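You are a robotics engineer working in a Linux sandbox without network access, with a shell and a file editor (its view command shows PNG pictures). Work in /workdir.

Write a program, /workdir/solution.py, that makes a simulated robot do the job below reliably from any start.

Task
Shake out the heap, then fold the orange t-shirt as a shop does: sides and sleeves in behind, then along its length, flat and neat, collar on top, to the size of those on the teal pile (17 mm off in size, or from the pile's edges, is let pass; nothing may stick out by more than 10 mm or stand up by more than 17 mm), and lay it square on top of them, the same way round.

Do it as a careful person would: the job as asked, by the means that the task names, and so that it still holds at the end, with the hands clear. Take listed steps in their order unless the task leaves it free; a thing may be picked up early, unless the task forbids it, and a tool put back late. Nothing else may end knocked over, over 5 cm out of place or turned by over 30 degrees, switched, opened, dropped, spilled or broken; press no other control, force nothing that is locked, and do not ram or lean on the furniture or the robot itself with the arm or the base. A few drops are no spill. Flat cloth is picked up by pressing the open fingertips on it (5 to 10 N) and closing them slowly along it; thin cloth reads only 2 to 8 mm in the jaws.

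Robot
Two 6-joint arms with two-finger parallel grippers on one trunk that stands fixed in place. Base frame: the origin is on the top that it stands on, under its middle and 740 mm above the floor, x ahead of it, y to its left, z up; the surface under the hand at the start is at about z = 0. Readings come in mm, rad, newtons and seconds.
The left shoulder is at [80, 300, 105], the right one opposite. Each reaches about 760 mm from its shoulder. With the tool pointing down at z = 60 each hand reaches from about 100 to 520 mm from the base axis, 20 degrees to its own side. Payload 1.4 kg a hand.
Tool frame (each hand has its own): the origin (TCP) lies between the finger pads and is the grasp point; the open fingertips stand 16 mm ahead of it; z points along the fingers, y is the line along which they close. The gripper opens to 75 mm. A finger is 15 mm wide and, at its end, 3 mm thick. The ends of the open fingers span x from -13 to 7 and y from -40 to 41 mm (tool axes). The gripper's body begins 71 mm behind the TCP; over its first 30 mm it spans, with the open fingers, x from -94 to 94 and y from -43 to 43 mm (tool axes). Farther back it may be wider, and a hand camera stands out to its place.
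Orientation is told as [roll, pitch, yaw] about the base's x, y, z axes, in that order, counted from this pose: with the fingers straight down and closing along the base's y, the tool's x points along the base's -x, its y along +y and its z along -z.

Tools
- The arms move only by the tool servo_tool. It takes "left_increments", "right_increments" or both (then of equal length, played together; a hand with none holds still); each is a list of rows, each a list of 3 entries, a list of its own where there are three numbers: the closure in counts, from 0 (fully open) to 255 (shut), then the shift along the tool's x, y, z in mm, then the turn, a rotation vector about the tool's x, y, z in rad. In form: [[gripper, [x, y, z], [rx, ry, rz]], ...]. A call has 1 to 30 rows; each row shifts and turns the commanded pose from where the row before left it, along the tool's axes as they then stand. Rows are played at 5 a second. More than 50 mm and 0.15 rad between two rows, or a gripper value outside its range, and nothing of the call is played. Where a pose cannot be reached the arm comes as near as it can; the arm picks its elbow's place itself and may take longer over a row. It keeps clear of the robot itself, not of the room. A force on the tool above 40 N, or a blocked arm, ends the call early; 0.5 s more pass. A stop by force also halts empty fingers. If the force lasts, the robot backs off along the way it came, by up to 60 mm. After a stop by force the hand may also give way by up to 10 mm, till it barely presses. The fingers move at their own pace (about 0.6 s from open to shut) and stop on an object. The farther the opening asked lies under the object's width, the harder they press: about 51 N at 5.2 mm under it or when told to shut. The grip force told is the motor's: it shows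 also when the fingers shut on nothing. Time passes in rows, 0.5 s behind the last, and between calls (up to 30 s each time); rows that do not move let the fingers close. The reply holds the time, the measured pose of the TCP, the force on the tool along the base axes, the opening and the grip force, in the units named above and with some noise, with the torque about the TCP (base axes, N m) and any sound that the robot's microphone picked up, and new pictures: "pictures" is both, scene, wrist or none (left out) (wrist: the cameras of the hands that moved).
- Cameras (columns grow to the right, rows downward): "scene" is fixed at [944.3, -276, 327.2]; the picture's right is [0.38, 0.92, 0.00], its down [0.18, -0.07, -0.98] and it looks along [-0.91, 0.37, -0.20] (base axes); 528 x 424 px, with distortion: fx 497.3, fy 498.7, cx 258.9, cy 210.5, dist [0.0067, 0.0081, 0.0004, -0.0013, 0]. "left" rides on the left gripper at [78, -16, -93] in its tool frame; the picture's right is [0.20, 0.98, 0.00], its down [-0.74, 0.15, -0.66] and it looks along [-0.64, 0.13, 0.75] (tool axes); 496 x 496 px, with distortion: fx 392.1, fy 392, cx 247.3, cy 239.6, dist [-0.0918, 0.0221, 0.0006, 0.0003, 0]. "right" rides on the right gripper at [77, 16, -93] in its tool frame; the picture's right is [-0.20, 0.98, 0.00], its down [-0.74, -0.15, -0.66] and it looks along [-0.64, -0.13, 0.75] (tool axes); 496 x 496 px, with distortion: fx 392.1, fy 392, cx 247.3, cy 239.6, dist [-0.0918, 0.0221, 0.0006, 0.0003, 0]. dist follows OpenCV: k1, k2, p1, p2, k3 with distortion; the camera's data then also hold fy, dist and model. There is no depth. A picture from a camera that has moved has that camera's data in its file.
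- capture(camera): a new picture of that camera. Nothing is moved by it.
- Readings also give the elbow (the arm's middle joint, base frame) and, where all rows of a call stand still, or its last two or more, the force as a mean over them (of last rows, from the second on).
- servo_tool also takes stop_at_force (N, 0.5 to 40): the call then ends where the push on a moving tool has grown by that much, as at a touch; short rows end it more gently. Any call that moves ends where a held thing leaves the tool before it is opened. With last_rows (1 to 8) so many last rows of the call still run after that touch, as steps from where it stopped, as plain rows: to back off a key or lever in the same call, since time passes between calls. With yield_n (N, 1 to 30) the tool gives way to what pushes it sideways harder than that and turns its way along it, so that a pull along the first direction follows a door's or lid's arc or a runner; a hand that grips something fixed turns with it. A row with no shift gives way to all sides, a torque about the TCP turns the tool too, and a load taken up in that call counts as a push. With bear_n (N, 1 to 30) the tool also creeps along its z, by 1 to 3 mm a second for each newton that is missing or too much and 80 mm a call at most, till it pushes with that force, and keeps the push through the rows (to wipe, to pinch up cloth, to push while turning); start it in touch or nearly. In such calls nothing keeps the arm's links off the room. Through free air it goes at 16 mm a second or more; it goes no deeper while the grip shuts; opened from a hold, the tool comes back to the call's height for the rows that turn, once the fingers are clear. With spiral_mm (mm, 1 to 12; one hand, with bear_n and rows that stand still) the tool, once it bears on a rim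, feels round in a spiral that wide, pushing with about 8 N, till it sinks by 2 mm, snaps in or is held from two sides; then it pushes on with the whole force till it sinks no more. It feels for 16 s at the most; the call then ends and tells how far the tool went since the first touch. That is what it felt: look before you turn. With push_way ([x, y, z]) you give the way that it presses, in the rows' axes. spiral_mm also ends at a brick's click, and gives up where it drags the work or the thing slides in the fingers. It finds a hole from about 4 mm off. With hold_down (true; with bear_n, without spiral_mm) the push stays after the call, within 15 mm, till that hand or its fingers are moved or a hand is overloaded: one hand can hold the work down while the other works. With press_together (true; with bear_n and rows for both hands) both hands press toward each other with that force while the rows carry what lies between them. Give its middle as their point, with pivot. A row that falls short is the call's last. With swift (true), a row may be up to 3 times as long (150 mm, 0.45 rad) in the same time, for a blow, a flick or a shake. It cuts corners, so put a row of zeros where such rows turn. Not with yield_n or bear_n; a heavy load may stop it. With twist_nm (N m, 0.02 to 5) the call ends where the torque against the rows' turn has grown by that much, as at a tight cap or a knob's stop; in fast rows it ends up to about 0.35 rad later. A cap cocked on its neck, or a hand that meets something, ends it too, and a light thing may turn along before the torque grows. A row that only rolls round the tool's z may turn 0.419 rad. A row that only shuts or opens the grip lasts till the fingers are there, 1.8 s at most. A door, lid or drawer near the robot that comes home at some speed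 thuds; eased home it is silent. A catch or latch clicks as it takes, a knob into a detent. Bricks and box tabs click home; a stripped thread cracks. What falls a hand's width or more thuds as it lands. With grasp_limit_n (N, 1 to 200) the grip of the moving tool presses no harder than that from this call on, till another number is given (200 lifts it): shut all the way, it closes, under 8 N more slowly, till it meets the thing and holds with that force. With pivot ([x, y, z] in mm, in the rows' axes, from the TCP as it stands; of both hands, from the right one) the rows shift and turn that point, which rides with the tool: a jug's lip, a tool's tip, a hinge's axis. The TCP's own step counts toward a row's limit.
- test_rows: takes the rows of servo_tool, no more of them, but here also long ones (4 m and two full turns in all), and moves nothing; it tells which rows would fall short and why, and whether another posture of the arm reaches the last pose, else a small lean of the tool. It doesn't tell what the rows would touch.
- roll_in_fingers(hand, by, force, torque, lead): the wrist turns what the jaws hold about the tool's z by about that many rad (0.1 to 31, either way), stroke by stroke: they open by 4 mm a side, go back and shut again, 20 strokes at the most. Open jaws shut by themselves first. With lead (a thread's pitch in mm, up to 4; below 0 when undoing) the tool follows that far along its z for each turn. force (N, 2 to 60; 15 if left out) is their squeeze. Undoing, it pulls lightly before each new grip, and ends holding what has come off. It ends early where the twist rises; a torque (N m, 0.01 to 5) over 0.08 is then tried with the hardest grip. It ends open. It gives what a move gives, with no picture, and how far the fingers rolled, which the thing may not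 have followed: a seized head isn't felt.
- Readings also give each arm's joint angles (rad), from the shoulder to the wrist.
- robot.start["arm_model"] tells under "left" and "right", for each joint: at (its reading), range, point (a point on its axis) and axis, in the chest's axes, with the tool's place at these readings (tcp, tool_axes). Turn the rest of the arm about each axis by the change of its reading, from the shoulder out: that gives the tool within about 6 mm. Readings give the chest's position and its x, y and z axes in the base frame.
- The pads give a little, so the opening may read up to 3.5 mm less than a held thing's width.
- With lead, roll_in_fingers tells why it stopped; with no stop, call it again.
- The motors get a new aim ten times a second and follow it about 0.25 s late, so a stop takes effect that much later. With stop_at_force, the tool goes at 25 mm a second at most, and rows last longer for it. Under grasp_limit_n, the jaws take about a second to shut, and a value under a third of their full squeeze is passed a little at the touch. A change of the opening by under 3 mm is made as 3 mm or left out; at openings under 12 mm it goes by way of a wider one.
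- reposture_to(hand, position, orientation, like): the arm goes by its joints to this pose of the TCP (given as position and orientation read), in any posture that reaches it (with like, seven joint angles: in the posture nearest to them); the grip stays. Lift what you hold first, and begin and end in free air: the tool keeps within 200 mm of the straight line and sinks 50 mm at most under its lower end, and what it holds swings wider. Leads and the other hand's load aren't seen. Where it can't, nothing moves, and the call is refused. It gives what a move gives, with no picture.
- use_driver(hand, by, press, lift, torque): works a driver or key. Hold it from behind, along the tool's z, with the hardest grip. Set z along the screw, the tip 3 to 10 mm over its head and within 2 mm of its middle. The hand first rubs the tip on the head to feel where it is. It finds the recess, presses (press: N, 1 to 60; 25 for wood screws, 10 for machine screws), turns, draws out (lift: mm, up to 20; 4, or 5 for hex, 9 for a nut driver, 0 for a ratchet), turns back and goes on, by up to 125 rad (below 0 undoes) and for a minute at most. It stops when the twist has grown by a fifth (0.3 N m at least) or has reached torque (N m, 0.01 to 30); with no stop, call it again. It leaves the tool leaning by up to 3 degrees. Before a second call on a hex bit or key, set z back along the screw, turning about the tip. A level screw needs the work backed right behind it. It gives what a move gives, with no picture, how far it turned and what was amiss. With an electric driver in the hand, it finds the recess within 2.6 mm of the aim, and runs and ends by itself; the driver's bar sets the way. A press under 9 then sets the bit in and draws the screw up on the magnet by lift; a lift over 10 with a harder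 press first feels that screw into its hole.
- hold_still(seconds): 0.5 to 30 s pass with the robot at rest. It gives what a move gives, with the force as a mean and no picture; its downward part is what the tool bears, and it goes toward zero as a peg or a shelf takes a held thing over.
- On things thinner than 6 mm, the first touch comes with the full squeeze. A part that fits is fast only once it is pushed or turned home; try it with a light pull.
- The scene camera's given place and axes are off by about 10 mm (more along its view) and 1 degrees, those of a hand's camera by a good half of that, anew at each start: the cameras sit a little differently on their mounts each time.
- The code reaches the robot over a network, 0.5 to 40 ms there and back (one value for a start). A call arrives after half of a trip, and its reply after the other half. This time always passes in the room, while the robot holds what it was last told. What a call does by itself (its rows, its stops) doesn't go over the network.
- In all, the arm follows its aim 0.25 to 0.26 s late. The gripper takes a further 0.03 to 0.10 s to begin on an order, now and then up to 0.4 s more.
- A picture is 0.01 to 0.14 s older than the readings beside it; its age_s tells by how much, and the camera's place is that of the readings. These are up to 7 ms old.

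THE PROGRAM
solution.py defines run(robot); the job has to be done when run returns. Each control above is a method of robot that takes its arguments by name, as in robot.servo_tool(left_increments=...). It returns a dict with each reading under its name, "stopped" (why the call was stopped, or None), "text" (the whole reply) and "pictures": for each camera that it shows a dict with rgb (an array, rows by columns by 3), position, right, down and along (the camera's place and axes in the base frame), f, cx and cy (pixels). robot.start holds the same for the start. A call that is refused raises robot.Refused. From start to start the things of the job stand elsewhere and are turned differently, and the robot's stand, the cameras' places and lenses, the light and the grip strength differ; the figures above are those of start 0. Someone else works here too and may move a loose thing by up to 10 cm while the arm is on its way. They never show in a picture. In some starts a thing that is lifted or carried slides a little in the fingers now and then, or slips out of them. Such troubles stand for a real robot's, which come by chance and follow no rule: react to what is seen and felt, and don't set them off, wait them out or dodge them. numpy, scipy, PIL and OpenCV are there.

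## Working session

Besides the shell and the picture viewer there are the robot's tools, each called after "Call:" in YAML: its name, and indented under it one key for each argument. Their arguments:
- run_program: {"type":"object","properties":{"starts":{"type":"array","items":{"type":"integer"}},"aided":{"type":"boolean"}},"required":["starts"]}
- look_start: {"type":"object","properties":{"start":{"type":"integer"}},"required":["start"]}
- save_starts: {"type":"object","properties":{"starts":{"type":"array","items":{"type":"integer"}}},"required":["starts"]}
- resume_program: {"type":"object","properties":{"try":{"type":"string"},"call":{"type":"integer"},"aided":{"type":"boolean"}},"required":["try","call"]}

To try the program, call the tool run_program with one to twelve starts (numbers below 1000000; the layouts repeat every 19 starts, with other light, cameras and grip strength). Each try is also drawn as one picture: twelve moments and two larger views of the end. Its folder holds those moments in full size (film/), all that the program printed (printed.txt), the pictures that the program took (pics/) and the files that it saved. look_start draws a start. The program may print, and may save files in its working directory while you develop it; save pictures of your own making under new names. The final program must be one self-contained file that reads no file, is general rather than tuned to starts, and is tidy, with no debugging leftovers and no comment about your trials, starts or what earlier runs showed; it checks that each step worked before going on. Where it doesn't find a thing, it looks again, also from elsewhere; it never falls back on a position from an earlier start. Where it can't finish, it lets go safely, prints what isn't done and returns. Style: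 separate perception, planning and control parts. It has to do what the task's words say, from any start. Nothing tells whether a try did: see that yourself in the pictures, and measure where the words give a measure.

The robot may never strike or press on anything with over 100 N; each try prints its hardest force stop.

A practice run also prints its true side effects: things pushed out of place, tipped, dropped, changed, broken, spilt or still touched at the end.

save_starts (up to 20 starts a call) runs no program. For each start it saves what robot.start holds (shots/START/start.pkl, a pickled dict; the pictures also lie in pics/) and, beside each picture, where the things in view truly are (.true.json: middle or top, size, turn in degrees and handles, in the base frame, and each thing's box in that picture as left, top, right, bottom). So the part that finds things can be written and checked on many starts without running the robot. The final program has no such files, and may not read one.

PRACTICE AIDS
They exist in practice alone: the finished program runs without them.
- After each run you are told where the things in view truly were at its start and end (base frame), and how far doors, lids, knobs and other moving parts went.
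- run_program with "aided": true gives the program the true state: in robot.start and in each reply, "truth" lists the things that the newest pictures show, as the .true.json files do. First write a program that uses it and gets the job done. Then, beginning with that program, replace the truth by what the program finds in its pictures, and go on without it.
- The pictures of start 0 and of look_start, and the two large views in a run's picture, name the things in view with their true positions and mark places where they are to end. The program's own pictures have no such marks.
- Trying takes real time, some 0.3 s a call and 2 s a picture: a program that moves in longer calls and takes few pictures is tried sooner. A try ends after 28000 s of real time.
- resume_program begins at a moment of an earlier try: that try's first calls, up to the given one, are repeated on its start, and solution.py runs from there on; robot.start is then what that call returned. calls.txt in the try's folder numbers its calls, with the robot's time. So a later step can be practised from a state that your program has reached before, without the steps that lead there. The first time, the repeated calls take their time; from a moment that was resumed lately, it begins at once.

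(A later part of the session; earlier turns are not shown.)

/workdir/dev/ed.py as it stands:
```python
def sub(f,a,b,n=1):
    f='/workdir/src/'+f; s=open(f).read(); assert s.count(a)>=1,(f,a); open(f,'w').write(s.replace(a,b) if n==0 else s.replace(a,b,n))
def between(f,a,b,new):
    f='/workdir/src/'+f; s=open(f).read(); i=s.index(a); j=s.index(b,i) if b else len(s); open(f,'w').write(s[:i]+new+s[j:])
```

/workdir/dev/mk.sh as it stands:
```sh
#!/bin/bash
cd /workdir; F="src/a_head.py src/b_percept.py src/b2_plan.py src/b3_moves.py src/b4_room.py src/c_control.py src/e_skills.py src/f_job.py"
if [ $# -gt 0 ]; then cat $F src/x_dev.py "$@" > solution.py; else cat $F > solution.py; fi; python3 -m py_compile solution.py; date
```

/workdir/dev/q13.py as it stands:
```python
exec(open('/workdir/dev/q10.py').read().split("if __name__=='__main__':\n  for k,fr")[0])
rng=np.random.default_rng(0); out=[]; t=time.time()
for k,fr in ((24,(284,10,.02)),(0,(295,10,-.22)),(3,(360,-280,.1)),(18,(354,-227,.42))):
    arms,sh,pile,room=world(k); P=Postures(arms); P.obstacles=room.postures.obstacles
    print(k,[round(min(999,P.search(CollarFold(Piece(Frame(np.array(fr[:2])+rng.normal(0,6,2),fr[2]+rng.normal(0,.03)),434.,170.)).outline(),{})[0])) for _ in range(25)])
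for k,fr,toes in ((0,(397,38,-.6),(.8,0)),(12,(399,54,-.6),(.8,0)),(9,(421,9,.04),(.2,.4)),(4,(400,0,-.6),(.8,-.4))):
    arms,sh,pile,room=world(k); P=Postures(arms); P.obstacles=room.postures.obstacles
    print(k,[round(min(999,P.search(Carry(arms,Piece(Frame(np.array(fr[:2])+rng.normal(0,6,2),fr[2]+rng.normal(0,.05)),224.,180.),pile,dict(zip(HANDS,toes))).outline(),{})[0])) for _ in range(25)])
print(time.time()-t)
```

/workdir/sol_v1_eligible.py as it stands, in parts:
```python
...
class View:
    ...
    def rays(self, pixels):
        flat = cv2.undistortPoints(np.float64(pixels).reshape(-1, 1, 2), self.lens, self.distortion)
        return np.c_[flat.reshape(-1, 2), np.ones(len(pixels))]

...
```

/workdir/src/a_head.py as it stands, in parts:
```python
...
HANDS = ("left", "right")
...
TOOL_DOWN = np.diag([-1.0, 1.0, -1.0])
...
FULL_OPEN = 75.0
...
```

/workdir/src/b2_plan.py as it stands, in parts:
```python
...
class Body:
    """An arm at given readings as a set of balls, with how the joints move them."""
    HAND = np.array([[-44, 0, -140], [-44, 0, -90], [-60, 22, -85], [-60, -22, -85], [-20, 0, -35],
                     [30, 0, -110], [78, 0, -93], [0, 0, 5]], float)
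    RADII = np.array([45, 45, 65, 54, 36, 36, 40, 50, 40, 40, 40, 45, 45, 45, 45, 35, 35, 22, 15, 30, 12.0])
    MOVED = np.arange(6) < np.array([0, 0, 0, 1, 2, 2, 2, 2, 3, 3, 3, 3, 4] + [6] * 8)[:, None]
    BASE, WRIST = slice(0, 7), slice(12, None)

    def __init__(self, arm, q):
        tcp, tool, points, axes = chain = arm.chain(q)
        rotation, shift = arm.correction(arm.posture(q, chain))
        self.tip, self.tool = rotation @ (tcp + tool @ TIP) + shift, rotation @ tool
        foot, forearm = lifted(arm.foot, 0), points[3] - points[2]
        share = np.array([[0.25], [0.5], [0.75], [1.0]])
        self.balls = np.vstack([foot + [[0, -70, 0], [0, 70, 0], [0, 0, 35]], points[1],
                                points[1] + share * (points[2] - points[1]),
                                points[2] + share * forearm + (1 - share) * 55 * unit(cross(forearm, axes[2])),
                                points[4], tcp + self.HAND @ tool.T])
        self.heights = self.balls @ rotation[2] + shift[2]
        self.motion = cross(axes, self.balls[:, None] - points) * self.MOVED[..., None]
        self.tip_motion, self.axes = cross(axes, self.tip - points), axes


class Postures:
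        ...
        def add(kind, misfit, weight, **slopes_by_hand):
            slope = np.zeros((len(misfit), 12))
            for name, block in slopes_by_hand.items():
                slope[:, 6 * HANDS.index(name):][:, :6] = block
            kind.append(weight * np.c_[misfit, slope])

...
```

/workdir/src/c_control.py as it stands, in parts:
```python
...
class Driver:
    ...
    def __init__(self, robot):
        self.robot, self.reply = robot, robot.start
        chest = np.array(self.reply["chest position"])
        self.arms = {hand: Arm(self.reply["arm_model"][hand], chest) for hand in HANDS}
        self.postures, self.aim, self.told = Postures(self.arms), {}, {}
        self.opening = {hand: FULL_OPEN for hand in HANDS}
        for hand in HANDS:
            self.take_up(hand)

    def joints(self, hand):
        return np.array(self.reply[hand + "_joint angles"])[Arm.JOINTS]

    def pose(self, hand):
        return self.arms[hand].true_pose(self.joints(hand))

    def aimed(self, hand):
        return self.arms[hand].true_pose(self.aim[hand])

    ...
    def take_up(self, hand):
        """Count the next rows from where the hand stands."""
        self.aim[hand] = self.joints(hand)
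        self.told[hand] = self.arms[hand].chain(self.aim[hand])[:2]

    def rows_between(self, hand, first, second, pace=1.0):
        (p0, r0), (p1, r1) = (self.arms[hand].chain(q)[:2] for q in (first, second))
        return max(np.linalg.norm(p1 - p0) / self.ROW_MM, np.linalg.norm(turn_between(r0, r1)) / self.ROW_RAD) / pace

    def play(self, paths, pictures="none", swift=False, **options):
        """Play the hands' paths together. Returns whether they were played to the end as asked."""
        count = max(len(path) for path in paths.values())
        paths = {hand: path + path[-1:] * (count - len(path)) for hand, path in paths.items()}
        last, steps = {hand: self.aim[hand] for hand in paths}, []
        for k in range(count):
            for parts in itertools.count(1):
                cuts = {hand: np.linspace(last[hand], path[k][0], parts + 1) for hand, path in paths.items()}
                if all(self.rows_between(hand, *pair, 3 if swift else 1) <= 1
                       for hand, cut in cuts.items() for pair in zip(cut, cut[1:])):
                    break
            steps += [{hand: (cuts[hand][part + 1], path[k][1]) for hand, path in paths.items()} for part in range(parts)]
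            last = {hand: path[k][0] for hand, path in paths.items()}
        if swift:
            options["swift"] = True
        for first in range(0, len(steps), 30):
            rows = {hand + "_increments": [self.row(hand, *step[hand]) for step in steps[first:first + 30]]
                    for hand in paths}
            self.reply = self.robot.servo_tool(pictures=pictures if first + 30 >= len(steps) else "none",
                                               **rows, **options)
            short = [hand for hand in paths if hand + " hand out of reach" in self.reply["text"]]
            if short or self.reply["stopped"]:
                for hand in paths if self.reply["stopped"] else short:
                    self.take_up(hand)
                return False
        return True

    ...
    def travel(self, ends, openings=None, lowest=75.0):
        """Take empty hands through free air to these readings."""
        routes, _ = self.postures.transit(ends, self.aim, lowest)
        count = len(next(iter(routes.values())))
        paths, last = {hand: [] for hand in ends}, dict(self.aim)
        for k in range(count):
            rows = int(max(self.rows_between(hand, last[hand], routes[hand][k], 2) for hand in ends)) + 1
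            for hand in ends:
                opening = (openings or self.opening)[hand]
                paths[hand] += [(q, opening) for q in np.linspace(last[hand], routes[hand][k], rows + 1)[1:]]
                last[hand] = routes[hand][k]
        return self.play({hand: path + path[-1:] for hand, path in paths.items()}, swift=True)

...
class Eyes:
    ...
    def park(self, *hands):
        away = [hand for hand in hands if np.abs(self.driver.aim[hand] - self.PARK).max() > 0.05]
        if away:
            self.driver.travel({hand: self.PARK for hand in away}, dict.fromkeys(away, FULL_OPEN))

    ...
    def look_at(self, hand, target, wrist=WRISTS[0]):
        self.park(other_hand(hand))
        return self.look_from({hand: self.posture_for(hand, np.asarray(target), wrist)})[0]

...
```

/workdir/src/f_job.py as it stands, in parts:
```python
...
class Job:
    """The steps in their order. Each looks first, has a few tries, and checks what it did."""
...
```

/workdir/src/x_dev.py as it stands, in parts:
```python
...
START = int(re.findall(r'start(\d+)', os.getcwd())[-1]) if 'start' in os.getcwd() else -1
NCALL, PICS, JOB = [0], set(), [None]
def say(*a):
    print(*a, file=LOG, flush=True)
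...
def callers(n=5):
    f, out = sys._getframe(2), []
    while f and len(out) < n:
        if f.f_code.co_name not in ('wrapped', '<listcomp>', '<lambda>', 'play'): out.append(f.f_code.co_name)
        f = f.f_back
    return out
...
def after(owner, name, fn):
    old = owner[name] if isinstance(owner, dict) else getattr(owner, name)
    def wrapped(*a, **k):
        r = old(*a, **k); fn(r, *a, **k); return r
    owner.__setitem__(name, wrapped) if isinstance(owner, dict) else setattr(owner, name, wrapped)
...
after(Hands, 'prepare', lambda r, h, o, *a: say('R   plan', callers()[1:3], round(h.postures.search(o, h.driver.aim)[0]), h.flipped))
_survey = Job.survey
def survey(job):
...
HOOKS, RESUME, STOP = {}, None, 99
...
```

```bash
cd /workdir && cat > /tmp/e.py <<'EOF'
exec(open('/workdir/dev/ed.py').read())
sub('b2_plan.py','RADII = np.array([45, 45, 65, 54, 36, 36, 40, 50,','RADII = np.array([45, 45, 65, 54, 36, 36, 44, 62,')
sub('c_control.py','''        self.opening = {hand: FULL_OPEN for hand in HANDS}
''','''        self.opening, self.adrift = dict.fromkeys(HANDS, FULL_OPEN), set()
''')
sub('c_control.py','''            short = [hand for hand in paths if hand + " hand out of reach" in self.reply["text"]]
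            if short or self.reply["stopped"]:
                for hand in paths if self.reply["stopped"] else short:
                    self.take_up(hand)
                return False
''','''            if self.reply["stopped"] or "hand out of reach" in self.reply["text"]:
                self.adrift.update(paths)
                for hand in paths:
                    self.take_up(hand)
                return False
''')
sub('c_control.py','''    def rows_between(''','''    def anchor(self, hand):
        """After a call that was cut short, the arm's aim is only roughly known. In free air, give it anew."""
        self.take_up(hand)
        (tcp, tool), like = self.told[hand], np.insert(self.aim[hand], 2, 0.0)
        try:
            self.reply = self.robot.reposture_to(hand=hand, position=tcp.tolist(), like=like.tolist(),
                                                 orientation=Rotation.from_matrix(tool @ TOOL_DOWN).as_euler("xyz").tolist())
            self.adrift.remove(hand)
        except self.robot.Refused:
            pass

    def rows_between(''')
sub('c_control.py','''        """Take empty hands through free air to these readings."""
        routes, _ =''','''        """Take empty hands through free air to these readings: together, or else one after the other."""
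        return (self.fly(ends, openings, lowest)
                or any(all([self.fly({hand: end}, openings, lowest) for hand, end in ends.items()]) for _ in range(2)))

    def fly(self, ends, openings, lowest):
        for hand in self.adrift & set(ends):
            self.anchor(hand)
        routes, _ =''')
sub('x_dev.py',"('wrapped', '<listcomp>', '<lambda>', 'play')","('wrapped', '<listcomp>', '<lambda>', 'play', 'fly', '<genexpr>')")
sub('x_dev.py',"_survey = Job.survey","""after(Driver, 'anchor', lambda r, d, h: say('R anchor', NCALL[0], h, d.adrift, d.pose(h)[0] - d.aimed(h)[0], d.reply['text'][-200:].replace('\\n', '|')))
_survey = Job.survey""")
EOF
python3 /tmp/e.py; cat > dev/e33.py <<'EOF'

PICS |= {'nip'}
def test_anchor(job):
    if START != 49: return
    d = job.driver; job.eyes.park(*HANDS)
    job.eyes.look_at('left', np.array([300., 100])); say('R before', d.pose('left')[0] - d.aimed('left')[0], d.joints('left') - d.aim['left'])
    d.adrift.add('left')
    job.eyes.park(*HANDS); say('R parked', d.pose('left')[0] - d.aimed('left')[0], 100 * (d.joints('left') - d.aim['left']))
    job.eyes.look_at('left', np.array([300., 100])); say('R after', d.pose('left')[0] - d.aimed('left')[0], 100 * (d.joints('left') - d.aim['left']))
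HOOKS[0] = test_anchor
EOF
dev/mk.sh dev/e33.py; timeout 500 python3 dev/q13.py
```

```text
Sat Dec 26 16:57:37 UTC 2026
24 [15, 15, 18, 17, 42, 17, 30, 15, 18, 16, 31, 16, 15, 14, 26, 15, 26, 16, 17, 22, 15, 30, 16, 17, 14]
0 [26, 44, 32, 29, 24, 45, 27, 32, 28, 25, 26, 42, 29, 24, 28, 31, 32, 37, 26, 37, 29, 42, 29, 34, 25]
3 [70, 70, 71, 67, 70, 71, 73, 71, 72, 72, 70, 70, 70, 70, 72, 73, 70, 70, 72, 69, 71, 71, 71, 75, 70]
18 [66, 63, 62, 62, 61, 66, 64, 64, 62, 65, 65, 76, 63, 64, 63, 68, 62, 64, 66, 63, 64, 63, 62, 63, 64]
0 [32, 32, 32, 32, 32, 32, 32, 32, 32, 32, 32, 32, 32, 32, 32, 32, 32, 32, 32, 32, 32, 32, 32, 32, 32]
12 [35, 35, 35, 35, 35, 35, 35, 35, 35, 35, 35, 35, 35, 35, 35, 35, 35, 35, 35, 35, 35, 35, 35, 35, 35]
9 [35, 28, 29, 28, 34, 31, 28, 39, 28, 40, 28, 28, 38, 33, 38, 34, 36, 30, 31, 28, 29, 28, 28, 28, 34]
4 [51, 53, 73, 45, 45, 63, 45, 58, 48, 46, 44, 49, 66, 64, 48, 63, 66, 53, 44, 51, 55, 44, 46, 47, 54]
47.14183259010315
```

Call:
run_program:
  starts: [55,56,49,54,48,37,35,22,52,43,23,31]
  aided: true

```text
start 55: the program ran to its end; ended at 514 s after 224 calls; force stops 0; side effects: none; picture: runs/046_start55/film.png
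truly, at the start (base frame, mm): orange t-shirt middle [282.0, -1.0, 2.0], its own corners (two of the hem, then the upper outer ends) [[512.0, 167.0, 2.0], [515.0, -165.0, 2.0], [169.0, -254.0, 3.0], [165.0, 250.0, 3.0]], the middle of its top edge [79.0, -3.0, 2.0], 100% lying open; folded teal t-shirt middle [344.0, 417.0, 31.0], turned 72.0 degrees; folded teal t-shirt middle [335.0, 415.0, 10.0], turned 69.0 degrees
truly, at the end (base frame, mm): orange t-shirt middle [353.0, 407.0, 53.0], its own corners (two of the hem, then the upper outer ends) [[256.0, 359.0, 47.0], [307.0, 496.0, 47.0], [297.0, 381.0, 59.0], [365.0, 399.0, 47.0]], the middle of its top edge [244.0, 443.0, 43.0], 28% lying open; folded teal t-shirt middle [344.0, 417.0, 31.0], turned 72.0 degrees; folded teal t-shirt middle [335.0, 415.0, 10.0], turned 69.0 degrees
The shirt lies on the pile, 228 by 195 mm; its edges are at most 9 mm off the pile's.

start 56: the program ran to its end; ended at 557 s after 186 calls; force stops 0; side effects: none; picture: runs/046_start56/film.png
truly, at the start (base frame, mm): orange t-shirt middle [458.0, -324.0, 2.0], its own corners (two of the hem, then the upper outer ends) [[452.0, -39.0, 2.0], [727.0, -227.0, 2.0], [601.0, -562.0, 3.0], [185.0, -276.0, 3.0]], the middle of its top edge [343.0, -491.0, 2.0], 100% lying open; folded teal t-shirt middle [215.0, 96.0, 31.0], turned 131.0 degrees; folded teal t-shirt middle [208.0, 89.0, 10.0], turned 128.0 degrees
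truly, at the end (base frame, mm): orange t-shirt middle [404.0, -174.0, 7.0], its own corners (two of the hem, then the upper outer ends) [[629.0, -175.0, 6.0], [591.0, -288.0, 8.0], [283.0, -111.0, 5.0], [271.0, -206.0, 18.0]], the middle of its top edge [215.0, -118.0, 2.0], 49% lying open; folded teal t-shirt middle [220.0, 116.0, 31.0], turned 133.0 degrees; folded teal t-shirt middle [210.0, 106.0, 10.0], turned 130.0 degrees
TROUBLE Trouble('the shoulders could not be taken')

start 49: the program ran to its end; ended at 355 s after 178 calls; force stops 0; side effects: none; picture: runs/046_start49/film.png
truly, at the start (base frame, mm): orange t-shirt middle [301.0, -87.0, 2.0], its own corners (two of the hem, then the upper outer ends) [[534.0, 78.0, 2.0], [531.0, -255.0, 2.0], [185.0, -338.0, 3.0], [188.0, 166.0, 3.0]], the middle of its top edge [98.0, -86.0, 2.0], 100% lying open; folded teal t-shirt middle [375.0, 354.0, 31.0], turned 110.0 degrees; folded teal t-shirt middle [367.0, 345.0, 10.0], turned 107.0 degrees
truly, at the end (base frame, mm): orange t-shirt middle [299.0, -95.0, 6.0], its own corners (two of the hem, then the upper outer ends) [[526.0, -54.0, 6.0], [495.0, -186.0, 8.0], [189.0, -18.0, 6.0], [175.0, -151.0, 13.0]], the middle of its top edge [104.0, -67.0, 2.0], 50% lying open; folded teal t-shirt middle [375.0, 354.0, 31.0], turned 110.0 degrees; folded teal t-shirt middle [367.0, 345.0, 10.0], turned 107.0 degrees
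TROUBLE Trouble('the shoulders could not be taken')

start 54: the program ran to its end; ended at 769 s after 278 calls; force stops 0; side effects: none; picture: runs/046_start54/film.png
truly, at the start (base frame, mm): orange t-shirt middle [463.0, -340.0, 2.0], its own corners (two of the hem, then the upper outer ends) [[446.0, -55.0, 2.0], [727.0, -233.0, 2.0], [614.0, -572.0, 3.0], [188.0, -301.0, 3.0]], the middle of its top edge [354.0, -511.0, 2.0], 100% lying open; folded teal t-shirt middle [219.0, 76.0, 31.0], turned 150.0 degrees; folded teal t-shirt middle [221.0, 60.0, 10.0], turned 147.0 degrees
truly, at the end (base frame, mm): orange t-shirt middle [224.0, 83.0, 54.0], its own corners (two of the hem, then the upper outer ends) [[238.0, -19.0, 48.0], [126.0, 56.0, 47.0], [246.0, 16.0, 63.0], [233.0, 117.0, 52.0]], the middle of its top edge [176.0, -19.0, 43.0], 26% lying open; folded teal t-shirt middle [219.0, 76.0, 31.0], turned 150.0 degrees; folded teal t-shirt middle [221.0, 60.0, 10.0], turned 147.0 degrees
The shirt lies on the pile, 225 by 196 mm; its edges are at most 10 mm off the pile's.

start 48: the program ran to its end; ended at 589 s after 268 calls; force stops 0; side effects: none; picture: runs/046_start48/film.png
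truly, at the start (base frame, mm): orange t-shirt middle [295.0, -71.0, 2.0], its own corners (two of the hem, then the upper outer ends) [[497.0, 131.0, 2.0], [550.0, -198.0, 2.0], [222.0, -339.0, 3.0], [141.0, 159.0, 3.0]], the middle of its top edge [95.0, -104.0, 2.0], 100% lying open; folded teal t-shirt middle [302.0, 387.0, 31.0], turned 63.0 degrees; folded teal t-shirt middle [293.0, 383.0, 10.0], turned 61.0 degrees
truly, at the end (base frame, mm): orange t-shirt middle [302.0, 389.0, 54.0], its own corners (two of the hem, then the upper outer ends) [[199.0, 367.0, 48.0], [258.0, 484.0, 47.0], [243.0, 355.0, 69.0], [321.0, 374.0, 46.0]], the middle of its top edge [195.0, 423.0, 43.0], 27% lying open; folded teal t-shirt middle [302.0, 387.0, 31.0], turned 63.0 degrees; folded teal t-shirt middle [293.0, 383.0, 10.0], turned 61.0 degrees
The shirt lies on the pile, 222 by 200 mm; its edges are at most 18 mm off the pile's.
TROUBLE Trouble('the shirt does not lie square')

start 37: the program ran to its end; ended at 328 s after 130 calls; force stops 0; side effects: none; picture: runs/046_start37/film.png
truly, at the start (base frame, mm): orange t-shirt middle [458.0, -324.0, 2.0], its own corners (two of the hem, then the upper outer ends) [[452.0, -39.0, 2.0], [727.0, -227.0, 2.0], [601.0, -562.0, 3.0], [185.0, -276.0, 3.0]], the middle of its top edge [343.0, -491.0, 2.0], 100% lying open; folded teal t-shirt middle [215.0, 96.0, 31.0], turned 131.0 degrees; folded teal t-shirt middle [208.0, 89.0, 10.0], turned 128.0 degrees
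truly, at the end (base frame, mm): orange t-shirt middle [362.0, -273.0, 7.0], its own corners (two of the hem, then the upper outer ends) [[531.0, -125.0, 6.0], [582.0, -224.0, 5.0], [222.0, -286.0, 5.0], [269.0, -373.0, 28.0]], the middle of its top edge [186.0, -359.0, 2.0], 48% lying open; folded teal t-shirt middle [215.0, 96.0, 31.0], turned 131.0 degrees; folded teal t-shirt middle [208.0, 89.0, 10.0], turned 128.0 degrees
TROUBLE Trouble('the shirt does not lie as it should')

start 35: the program ran to its end; ended at 770 s after 303 calls; force stops 0; side effects: none; picture: runs/046_start35/film.png
truly, at the start (base frame, mm): orange t-shirt middle [463.0, -340.0, 2.0], its own corners (two of the hem, then the upper outer ends) [[446.0, -55.0, 2.0], [727.0, -233.0, 2.0], [614.0, -572.0, 3.0], [188.0, -301.0, 3.0]], the middle of its top edge [354.0, -511.0, 2.0], 100% lying open; folded teal t-shirt middle [219.0, 76.0, 31.0], turned 150.0 degrees; folded teal t-shirt middle [221.0, 60.0, 10.0], turned 147.0 degrees
truly, at the end (base frame, mm): orange t-shirt middle [233.0, 80.0, 55.0], its own corners (two of the hem, then the upper outer ends) [[245.0, -14.0, 48.0], [148.0, 45.0, 47.0], [253.0, 7.0, 62.0], [256.0, 118.0, 49.0]], the middle of its top edge [181.0, -26.0, 43.0], 26% lying open; folded teal t-shirt middle [219.0, 76.0, 31.0], turned 150.0 degrees; folded teal t-shirt middle [221.0, 60.0, 10.0], turned 147.0 degrees
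The shirt lies on the pile, 230 by 188 mm; its edges are at most 16 mm off the pile's.

start 22: the program ran to its end; ended at 830 s after 324 calls; force stops 0; side effects: none; picture: runs/046_start22/film.png
truly, at the start (base frame, mm): orange t-shirt middle [399.0, -358.0, 2.0], its own corners (two of the hem, then the upper outer ends) [[443.0, -76.0, 2.0], [680.0, -310.0, 2.0], [498.0, -617.0, 3.0], [138.0, -262.0, 3.0]], the middle of its top edge [256.0, -502.0, 2.0], 100% lying open; folded teal t-shirt middle [250.0, 57.0, 31.0], turned 132.0 degrees; folded teal t-shirt middle [243.0, 50.0, 10.0], turned 130.0 degrees
truly, at the end (base frame, mm): orange t-shirt middle [262.0, 58.0, 55.0], its own corners (two of the hem, then the upper outer ends) [[253.0, -39.0, 47.0], [185.0, 51.0, 53.0], [258.0, -1.0, 62.0], [288.0, 81.0, 49.0]], the middle of its top edge [174.0, -16.0, 43.0], 26% lying open; folded teal t-shirt middle [250.0, 57.0, 31.0], turned 133.0 degrees; folded teal t-shirt middle [243.0, 50.0, 10.0], turned 130.0 degrees
The shirt lies on the pile, 226 by 184 mm; its edges are at most 11 mm off the pile's.

start 52: the program ran to its end; ended at 527 s after 237 calls; force stops 0; side effects: none; picture: runs/046_start52/film.png
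truly, at the start (base frame, mm): orange t-shirt middle [334.0, -156.0, 2.0], its own corners (two of the hem, then the upper outer ends) [[558.0, 21.0, 2.0], [573.0, -312.0, 2.0], [231.0, -414.0, 3.0], [208.0, 91.0, 3.0]], the middle of its top edge [131.0, -165.0, 2.0], 100% lying open; folded teal t-shirt middle [386.0, 287.0, 31.0], turned 98.0 degrees; folded teal t-shirt middle [375.0, 277.0, 10.0], turned 95.0 degrees
truly, at the end (base frame, mm): orange t-shirt middle [395.0, 279.0, 55.0], its own corners (two of the hem, then the upper outer ends) [[316.0, 224.0, 49.0], [305.0, 335.0, 47.0], [371.0, 208.0, 58.0], [390.0, 311.0, 49.0]], the middle of its top edge [290.0, 266.0, 43.0], 25% lying open; folded teal t-shirt middle [386.0, 287.0, 31.0], turned 98.0 degrees; folded teal t-shirt middle [375.0, 277.0, 10.0], turned 95.0 degrees
The shirt lies on the pile, 220 by 183 mm; its edges are at most 7 mm off the pile's.

start 43: the program ran to its end; ended at 494 s after 228 calls; force stops 0; side effects: none; picture: runs/046_start43/film.png
truly, at the start (base frame, mm): orange t-shirt middle [277.0, 8.0, 2.0], its own corners (two of the hem, then the upper outer ends) [[502.0, 183.0, 2.0], [514.0, -150.0, 2.0], [171.0, -249.0, 3.0], [153.0, 256.0, 3.0]], the middle of its top edge [74.0, 0.0, 2.0], 100% lying open; folded teal t-shirt middle [352.0, 366.0, 31.0], turned 92.0 degrees; folded teal t-shirt middle [342.0, 361.0, 10.0], turned 90.0 degrees
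truly, at the end (base frame, mm): orange t-shirt middle [361.0, 363.0, 54.0], its own corners (two of the hem, then the upper outer ends) [[297.0, 301.0, 47.0], [286.0, 432.0, 47.0], [319.0, 314.0, 64.0], [362.0, 390.0, 46.0]], the middle of its top edge [244.0, 358.0, 43.0], 27% lying open; folded teal t-shirt middle [352.0, 366.0, 31.0], turned 92.0 degrees; folded teal t-shirt middle [342.0, 361.0, 10.0], turned 90.0 degrees
The shirt lies on the pile, 225 by 188 mm; its edges are at most 8 mm off the pile's.

start 23: the program ran to its end; ended at 521 s after 222 calls; force stops 0; side effects: none; picture: runs/046_start23/film.png
truly, at the start (base frame, mm): orange t-shirt middle [291.0, -32.0, 2.0], its own corners (two of the hem, then the upper outer ends) [[520.0, 138.0, 2.0], [525.0, -195.0, 2.0], [180.0, -286.0, 3.0], [172.0, 218.0, 3.0]], the middle of its top edge [88.0, -35.0, 2.0], 100% lying open; folded teal t-shirt middle [257.0, 483.0, 31.0], turned 71.0 degrees; folded teal t-shirt middle [248.0, 481.0, 10.0], turned 69.0 degrees
truly, at the end (base frame, mm): orange t-shirt middle [262.0, 481.0, 54.0], its own corners (two of the hem, then the upper outer ends) [[168.0, 443.0, 47.0], [211.0, 574.0, 47.0], [208.0, 451.0, 59.0], [270.0, 518.0, 47.0]], the middle of its top edge [158.0, 521.0, 43.0], 27% lying open; folded teal t-shirt middle [257.0, 483.0, 31.0], turned 71.0 degrees; folded teal t-shirt middle [248.0, 481.0, 10.0], turned 69.0 degrees
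The shirt lies on the pile, 230 by 198 mm; its edges are at most 15 mm off the pile's.

start 31: the program ran to its end; ended at 468 s after 202 calls; force stops 0; side effects: none; picture: runs/046_start31/film.png
truly, at the start (base frame, mm): orange t-shirt middle [294.0, -8.0, 2.0], its own corners (two of the hem, then the upper outer ends) [[543.0, 131.0, 2.0], [505.0, -200.0, 2.0], [152.0, -246.0, 3.0], [208.0, 255.0, 3.0]], the middle of its top edge [92.0, 14.0, 2.0], 100% lying open; folded teal t-shirt middle [400.0, 511.0, 31.0], turned 73.0 degrees; folded teal t-shirt middle [390.0, 510.0, 10.0], turned 71.0 degrees
truly, at the end (base frame, mm): orange t-shirt middle [414.0, 507.0, 54.0], its own corners (two of the hem, then the upper outer ends) [[320.0, 466.0, 47.0], [353.0, 575.0, 48.0], [365.0, 481.0, 64.0], [433.0, 490.0, 50.0]], the middle of its top edge [308.0, 551.0, 43.0], 28% lying open; folded teal t-shirt middle [400.0, 511.0, 31.0], turned 73.0 degrees; folded teal t-shirt middle [390.0, 510.0, 10.0], turned 71.0 degrees
The shirt lies on the pile, 232 by 201 mm; its edges are at most 16 mm off the pile's.
```

```bash
cd /workdir && for s in 56 49 37; do d=runs/046_start$s; echo "=== $s"; grep -E "^R|nip|match" $d/log.txt | grep -vE "shirt own|pinch|== step|pile " | sed -E 's/np.float64//g; s/t=.*real=[0-9]+//' | cut -c1-200; done
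```

```text
=== 56
   match (338,-488,0.98) 0.9 0.82
R calibrated (345,-492,0.97) 0.32
   match (347,-492,0.97) 0.97 0.95
R shirt 63 (345,-492,0.97) [] 
R   plan ['fold_side', 'run'] 18 ['right']
R   sleeve [1. 2.] 0.0 0.93
R   plan ['fold_side', 'run'] 10 []
R   sleeve [-1. -2.] 0.04 0.92
   match (331,-488,0.93) 0.88 0.78
R shirt 104 (333,-489,0.94) [-1, 1] [(-82, 90), (-84, 88), (-82, 84), (-81, 78), (-82, 76), (-80, 76), (-77, 74)]
R strip (460,-317,0.92) 433x174
R slide 104 (460,-317,0.92) -> (360,-242,0.47) {'right': ([-88.0, 47.0], 0.0)}
R   plan ['slide', 'slide_to'] 1 []
   match (179,-345,0.47) 0.89 0.73
R shirt 119 (179,-345,0.46) [-1, 1] [(-86, 86), (-85, 86), (-81, 84), (-79, 80), (-81, 76), (-81, 74), (-81, 70)]
R strip (373,-252,0.44) 432x172
R slide 119 (373,-252,0.44) -> (423,-152,-0.31) {'right': ([-132.0, 23.0], 0.0)}
R   plan ['slide', 'slide_to'] 1 ['right']
   match (212,-111,-0.24) 0.88 0.78
R shirt 134 (222,-109,-0.26) [-1, 1] [(-86, 90), (-86, 88), (-86, 80), (-84, 76), (-80, 80), (-72, 86), (-60, 14)]
R strip (419,-159,-0.25) 426x178
R slide 134 (419,-159,-0.25) -> (419,-184,-0.40) {'left': ([-139.0, 0.0], 0.0), 'right': ([173.0, 0.0], 0.0)}
R   plan ['slide', 'slide_to'] 11 []
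   match (213,-117,-0.26) 0.88 0.79
R shirt 147 (226,-107,-0.32) [-1, 1] [(-86, 88), (-86, 88), (-81, 84), (-79, 82), (-78, 78), (-75, 80), (-71, 80)]
R strip (420,-171,-0.32) 432x174
R   plan ['fold_in_half', 'run'] 42 []
  [149] move<descend<nip              l aim[285.8 -43.7  23.6] off[ 1.3 -2.8  8.9] z[ 26 -51 -82] F[-0.3  0.1  1.5] e=2.30 w=35.9 
  [149] move<descend<nip              r aim[ 236.1 -191.8   23.6] off[ 0.3  1.7 -0.5] z[ 20  26 -94] F[0.8 0.3 0.2] e=2.65 w=35.9 
  [150] move<nip<fold_in_half         l aim[283.5 -39.4   6.9] off[  4.4 -10.2  18.3] z[ 21 -50 -84] F[-1.6  0.2  4.3] e=2.26 w=35.9 
  [150] move<nip<fold_in_half         r aim[ 234.2 -194.1    8.1] off[0.8 2.2 0.4] z[ 21  25 -94] F[0.2 0.2 0.5] e=2.71 w=35.9 
R   TEAL MOVED 150 move<nip<fold_in_half [ 1. -3.]
  [151] move<nip<fold_in_half         l aim[280.1 -42.7   3.9] off[ 3.7 -4.6  9.4] z[ 18 -48 -86] F[-0.6  0.1  1.1] e=2.26 w=0.0 
  [151] move<nip<fold_in_half         r aim[ 234.3 -189.6    6.5] off[2.5 0.6 2. ] z[ 22  27 -94] F[0.5 0.8 0.8] e=2.72 w=3.6 
  [152] move<glide<nip                l aim[284.9 -41.9  24. ] off[ 0.5 -2.8 -0.1] z[ 23 -59 -77] F[ 0.2 -1.8  1.5] e=2.41 w=0.0 
  [152] move<glide<nip                r aim[ 236.  -192.8   24. ] off[-0.5 -1.4 -3.6] z[ 18  28 -94] F[ 0.   0.6 -0.8] e=2.66 w=3.6 
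R   nip 152 True [0.0, 3.6]
R   TEAL MOVED 153 move<slip_out<fold_in_half [2. 8.]
   match (213,-117,-0.25) 0.91 0.82
R shirt 161 (222,-113,-0.31) [-1, 1] [(-86, 90), (-88, 88), (-84, 84), (-80, 84), (-76, 80), (-76, 82), (-70, 82)]
R strip (418,-173,-0.30) 434x176
R   plan ['fold_in_half', 'run'] 42 []
  [163] move<descend<nip              l aim[279.7 -48.4  23.6] off[ 0.8 -5.   7.7] z[ 24 -50 -83] F[-0.3  0.3  1.1] e=2.27 w=35.6 
  [163] move<descend<nip              r aim[ 233.7 -199.9   23.6] off[1.2 1.6 0.9] z[ 20  21 -96] F[ 1.2 -0.7  0.3] e=2.63 w=35.6 
  [164] move<nip<fold_in_half         l aim[277.7 -42.6   6.7] off[  2.  -13.1  18.1] z[ 20 -53 -82] F[-0.4  1.8  4.6] e=2.29 w=35.6 
  [164] move<nip<fold_in_half         r aim[ 231.2 -202.1    8.2] off[0.4 1.  0.6] z[ 20  21 -96] F[ 1.3  0.5 -0.2] e=2.70 w=35.6 
R   TEAL MOVED 164 move<nip<fold_in_half [ 0. -2.]
  [165] move<nip<fold_in_half         l aim[274.5 -45.9   3.9] off[ 0.9 -4.4  7.8] z[ 16 -49 -86] F[-0.3  1.7  1.6] e=2.26 w=0.0 
  [165] move<nip<fold_in_half         r aim[ 231.3 -197.4    6.7] off[ 2.1 -0.2  0.9] z[ 21  23 -95] F[ 0.1 -0.2  1.1] e=2.72 w=3.6 
R   TEAL MOVED 165 move<nip<fold_in_half [-1.  2.]
  [166] move<glide<nip                l aim[279.1 -45.1  24. ] off[-0.5 -2.2 -1.9] z[ 21 -58 -79] F[ 0.6 -1.2  0.2] e=2.40 w=0.0 
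  [166] move<glide<nip                r aim[ 233.  -200.9   23.9] off[-0.3 -0.6 -3.9] z[ 17  24 -95] F[-1.5  0.3 -0.4] e=2.65 w=3.6 
R   nip 166 True [0.0, 3.6]
R   TEAL MOVED 167 move<slip_out<fold_in_half [2. 8.]
   match (216,-117,-0.31) 0.9 0.81
R shirt 178 (219,-117,-0.29) [-1, 1] [(-88, 88), (-90, 88), (-84, 84), (-80, 82), (-76, 80), (-76, 80), (-71, 80)]
R strip (417,-176,-0.28) 436x178
R   plan ['fold_in_half', 'run'] 43 []
  [181] move<descend<nip              l aim[276.3 -51.5  23.6] off[ 1.1 -2.4  6.5] z[ 22 -50 -84] F[-0.8  0.2  0.1] e=2.27 w=35.9 
  [181] move<descend<nip              r aim[ 231.6 -205.3   23.6] off[-1.5  1.1  2. ] z[ 19  19 -96] F[ 0.4 -0.4  0.1] e=2.63 w=35.6 
  [182] move<nip<fold_in_half         l aim[274.2 -47.4   6.8] off[  2.7 -10.3  14.6] z[ 17 -52 -84] F[0.1 1.6 4.2] e=2.26 w=35.9 
  [182] move<nip<fold_in_half         r aim[ 231.  -207.     8.3] off[0.2 2.1 2.1] z[ 20  19 -96] F[ 0.4 -0.4  0.9] e=2.69 w=35.6 
R   TEAL MOVED 182 move<nip<fold_in_half [ 1. -3.]
  [183] move<nip<fold_in_half         l aim[271.2 -50.7   4. ] off[ 1.6 -1.7  3.7] z[ 13 -47 -87] F[-0.7  0.   0.5] e=2.24 w=0.0 
  [183] move<nip<fold_in_half         r aim[ 231.  -202.3    6.8] off[ 2.1 -0.1  1.6] z[ 21  20 -96] F[ 0.5 -0.9  0.8] e=2.71 w=3.6 
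R   TEAL MOVED 183 move<nip<fold_in_half [0. 3.]
  [184] move<glide<nip                l aim[275.6 -49.9  24. ] off[-1.8 -1.1 -3.6] z[ 19 -57 -80] F[ 0.2 -1.3 -0.1] e=2.37 w=0.0 
  [184] move<glide<nip                r aim[ 232.7 -206.    23.9] off[-1.  -0.7 -2.8] z[ 17  22 -96] F[ 0.3  0.7 -1.2] e=2.64 w=3.6 
R   nip 184 True [0.0, 3.6]
R   TEAL MOVED 185 move<slip_out<fold_in_half [-2.  6.]
R TROUBLE Trouble('the shoulders could not be taken') 
=== 49
   match (96,-90,0.00) 0.93 0.88
R calibrated (99,-88,-0.00) 0.31
R before [ 3.5 -0.7 -2.7] [-0.  0.  0. -0.  0. -0.]
R anchor 65 left set() [ 0.3  0.3 -0.1] ht_joint angles: [-0.452, -0.164, 0.0, 1.609, 1.401, 1.573, 0.002]|right_elbow: [39.0, -289.9, 365.1]|chest position: [-0.0, 0.1, 105.1]|chest axes: [[1.0, 0.0,
R parked [-2.5 -3.   0.3] [ 0.3 -0.2 -0.1  1.4 -0.4  0.3]
R after [ 2.   2.3 -1.7] [-1.1 -0.1  0.6 -0.5  0.3 -1.7]
   match (101,-89,-0.00) 0.97 0.95
R shirt 83 (99,-88,-0.00) [] 
R   plan ['fold_side', 'run'] 8 ['right']
R   sleeve [0. 1.] 0.0 0.95
R   plan ['fold_side', 'run'] 5 []
R   sleeve [-2. -1.] 0.0 0.93
   match (101,-93,-0.01) 0.94 0.88
R shirt 131 (95,-95,0.01) [-1, 1] [(-82, 90), (-84, 88), (-84, 86), (-86, 84), (-84, 84), (-86, 82), (-81, 82)]
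R strip (308,-92,-0.01) 438x174
R slide 131 (308,-92,-0.01) -> (308,-92,-0.16) {'left': ([-143.0, 0.0], 1.6), 'right': ([179.0, 0.0], 1.6)}
R   plan ['slide', 'slide_to'] 1 ['left']
   match (102,-77,-0.09) 0.94 0.88
R shirt 144 (94,-75,-0.09) [-1, 1] [(-82, 88), (-86, 88), (-86, 86), (-88, 84), (-84, 84), (-84, 84), (-82, 82)]
R strip (309,-95,-0.10) 432x172
R   plan ['fold_in_half', 'run'] 31 []
  [146] move<descend<nip              l aim[151.1  -2.2  26.4] off[0. 0. 0.] z[ -4 -48 -88] F[ 0.4 -0.5  0. ] e=2.49 w=35.9 FAIL None ["right hand out of reach, approached as far as the arm can: row 3
  [146] move<descend<nip              r aim[ 133.5 -154.2   31.3] off[0. 0. 0.] z[ 42  27 -87] F[-0.7 -0.2  0.5] e=2.70 w=35.9 FAIL None ["right hand out of reach, approached as far as the arm can: ro
R FAIL 146 move<descend<nip None ["right hand out of reach, approached as far as the arm can: row 3 (row 3: the arm would meet the robot's body; short by 4.0 mm and 0.035 rad)"]
R   nip 146 False [35.9, 35.9]
R FAIL 147 move<slip_out<fold_in_half None ["right hand out of reach, approached as far as the arm can: row 1 (row 1: the arm would meet the robot's body; short by 6.0 mm and 0.07 rad)"]
R anchor 148 left {'right'} [-0.6 -0.2 -0. ] t_joint angles: [1.888, -0.604, 0.0, 2.704, 0.894, 2.084, -1.025]|right_elbow: [101.1, -422.9, 322.1]|chest position: [-0.0, 0.1, 105.1]|chest axes: [[1.0,
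R anchor 150 right set() [-0.3  0.1 -0. ] ht_joint angles: [1.89, -0.604, 0.0, 2.704, 0.892, 2.084, -1.025]|right_elbow: [101.1, -422.9, 322.1]|chest position: [-0.0, 0.1, 105.1]|chest axes: [[1.0, 0.
   match (97,-75,-0.09) 0.94 0.88
R shirt 158 (95,-76,-0.09) [-1, 1] [(-82, 88), (-84, 88), (-86, 86), (-88, 84), (-84, 84), (-85, 84), (-84, 80)]
R strip (308,-95,-0.10) 435x174
R   plan ['fold_in_half', 'run'] 31 []
  [160] move<descend<nip              l aim[148.1   0.4  27.5] off[0. 0. 0.] z[ -4 -48 -87] F[0.9 0.3 1.3] e=2.51 w=35.9 FAIL None ["right hand out of reach, approached as far as the arm can: row 3 (r
  [160] move<descend<nip              r aim[ 131.5 -155.5   32.2] off[0. 0. 0.] z[ 44  27 -86] F[-1.   0.6 -0.8] e=2.70 w=35.9 FAIL None ["right hand out of reach, approached as far as the arm can: ro
R FAIL 160 move<descend<nip None ["right hand out of reach, approached as far as the arm can: row 3 (row 3: the arm would meet the robot's body; short by 8.0 mm and 0.052 rad)"]
R   nip 160 False [35.9, 35.9]
R FAIL 161 move<slip_out<fold_in_half None ["right hand out of reach, approached as far as the arm can: row 6 (row 6: the arm would meet the robot's body; short by 3.0 mm and 0.052 rad)"]
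R anchor 162 left {'right'} [ 0.1  0.1 -0.1] ight_joint angles: [2.058, -0.483, 0.0, 2.7, 0.946, 2.22, -0.721]|right_elbow: [108.2, -391.0, 338.9]|chest position: [-0.0, 0.1, 105.1]|chest axes: [[1.0,
R anchor 164 right set() [ 0.4 -0.1  0. ] ight_joint angles: [2.056, -0.483, 0.0, 2.7, 0.946, 2.22, -0.721]|right_elbow: [108.2, -391.0, 338.9]|chest position: [-0.0, 0.1, 105.1]|chest axes: [[1.0, 0.
   match (102,-76,-0.09) 0.94 0.87
R shirt 172 (95,-76,-0.09) [-1, 1] [(-82, 88), (-84, 88), (-86, 85), (-88, 84), (-84, 83), (-86, 81), (-82, 79)]
R strip (309,-96,-0.11) 434x174
R   plan ['fold_in_half', 'run'] 31 []
  [174] move<descend<nip              l aim[151.3  -1.8  28.5] off[0. 0. 0.] z[ -5 -48 -88] F[-0.5  0.   0.3] e=2.48 w=35.9 FAIL None ["right hand out of reach, approached as far as the arm can: row 3
  [174] move<descend<nip              r aim[ 132.7 -154.5   31.3] off[0. 0. 0.] z[ 42  27 -86] F[-0.8  0.   0.4] e=2.71 w=35.7 FAIL None ["right hand out of reach, approached as far as the arm can: ro
R FAIL 174 move<descend<nip None ["right hand out of reach, approached as far as the arm can: row 3 (row 3: the arm would meet the robot's body; short by 5.0 mm and 0.035 rad)"]
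R   nip 174 False [35.9, 35.7]
R FAIL 175 move<slip_out<fold_in_half None ["right hand out of reach, approached as far as the arm can: row 1 (row 1: the arm would meet the robot's body; short by 4.0 mm and 0.035 rad)"]
R TROUBLE Trouble('the shoulders could not be taken') 
R anchor 176 left {'right'} [ 0.1  0.  -0. ] t_joint angles: [1.901, -0.604, 0.0, 2.707, 0.888, 2.094, -0.997]|right_elbow: [101.9, -422.9, 322.2]|chest position: [-0.0, 0.1, 105.1]|chest axes: [[1.0,
R anchor 177 right set() [-0.2  0.1 -0. ] t_joint angles: [1.902, -0.604, 0.0, 2.707, 0.888, 2.094, -0.997]|right_elbow: [101.9, -422.9, 322.2]|chest position: [-0.0, 0.1, 105.1]|chest axes: [[1.0, 0.
=== 37
   match (321,-490,0.91) 0.88 0.79
R calibrated (346,-491,0.97) 0.35
   match (347,-492,0.97) 0.97 0.95
R shirt 60 (345,-491,0.97) [] 
R   plan ['fold_side', 'run'] 18 ['right']
R   sleeve [2. 2.] 0.0 0.95
R   plan ['fold_side', 'run'] 10 []
R   sleeve [-1. -1.] 0.0 0.92
   match (338,-480,0.95) 0.88 0.79
R shirt 100 (336,-476,0.93) [-1, 1] [(-86, 84), (-86, 84), (-78, 82), (-82, 82), (-82, 81), (-82, 80), (-80, 76)]
R strip (462,-313,0.93) 432x180
R slide 100 (462,-313,0.93) -> (362,-263,0.48) {'right': ([-88.0, 25.0], 0.0)}
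R   plan ['slide', 'slide_to'] 1 []
   match (185,-367,0.48) 0.89 0.76
R shirt 112 (189,-363,0.47) [-1, 1] [(-85, 84), (-83, 88), (-78, 83), (-80, 81), (-82, 79), (-82, 75), (-86, 71)]
R strip (374,-272,0.46) 435x178
R slide 112 (374,-272,0.46) -> (399,-197,-0.44) {'left': ([-178.0, 49.0], 0.0)}
R   plan ['slide', 'slide_to'] 108 []
R FAIL 114 move<descend<slide None ['left hand out of reach, approached as far as the arm can: row 1 (row 1: the arm would meet the other arm; short by 20.0 mm and 0.07 rad)']
R anchor 116 left set() [-0.1 -0.4  0.4] ht_joint angles: [-0.438, -0.145, 0.0, 1.587, 1.417, 1.573, 0.014]|right_elbow: [43.8, -292.2, 365.9]|chest position: [0.0, -0.0, 105.0]|chest axes: [[1.0, 0.0
   match (163,-317,0.25) 0.72 0.62
   match (168,-322,0.25) 0.69 0.59
   match (173,-317,0.25) 0.69 0.58
R TROUBLE Trouble('the shirt does not lie as it should') 
```

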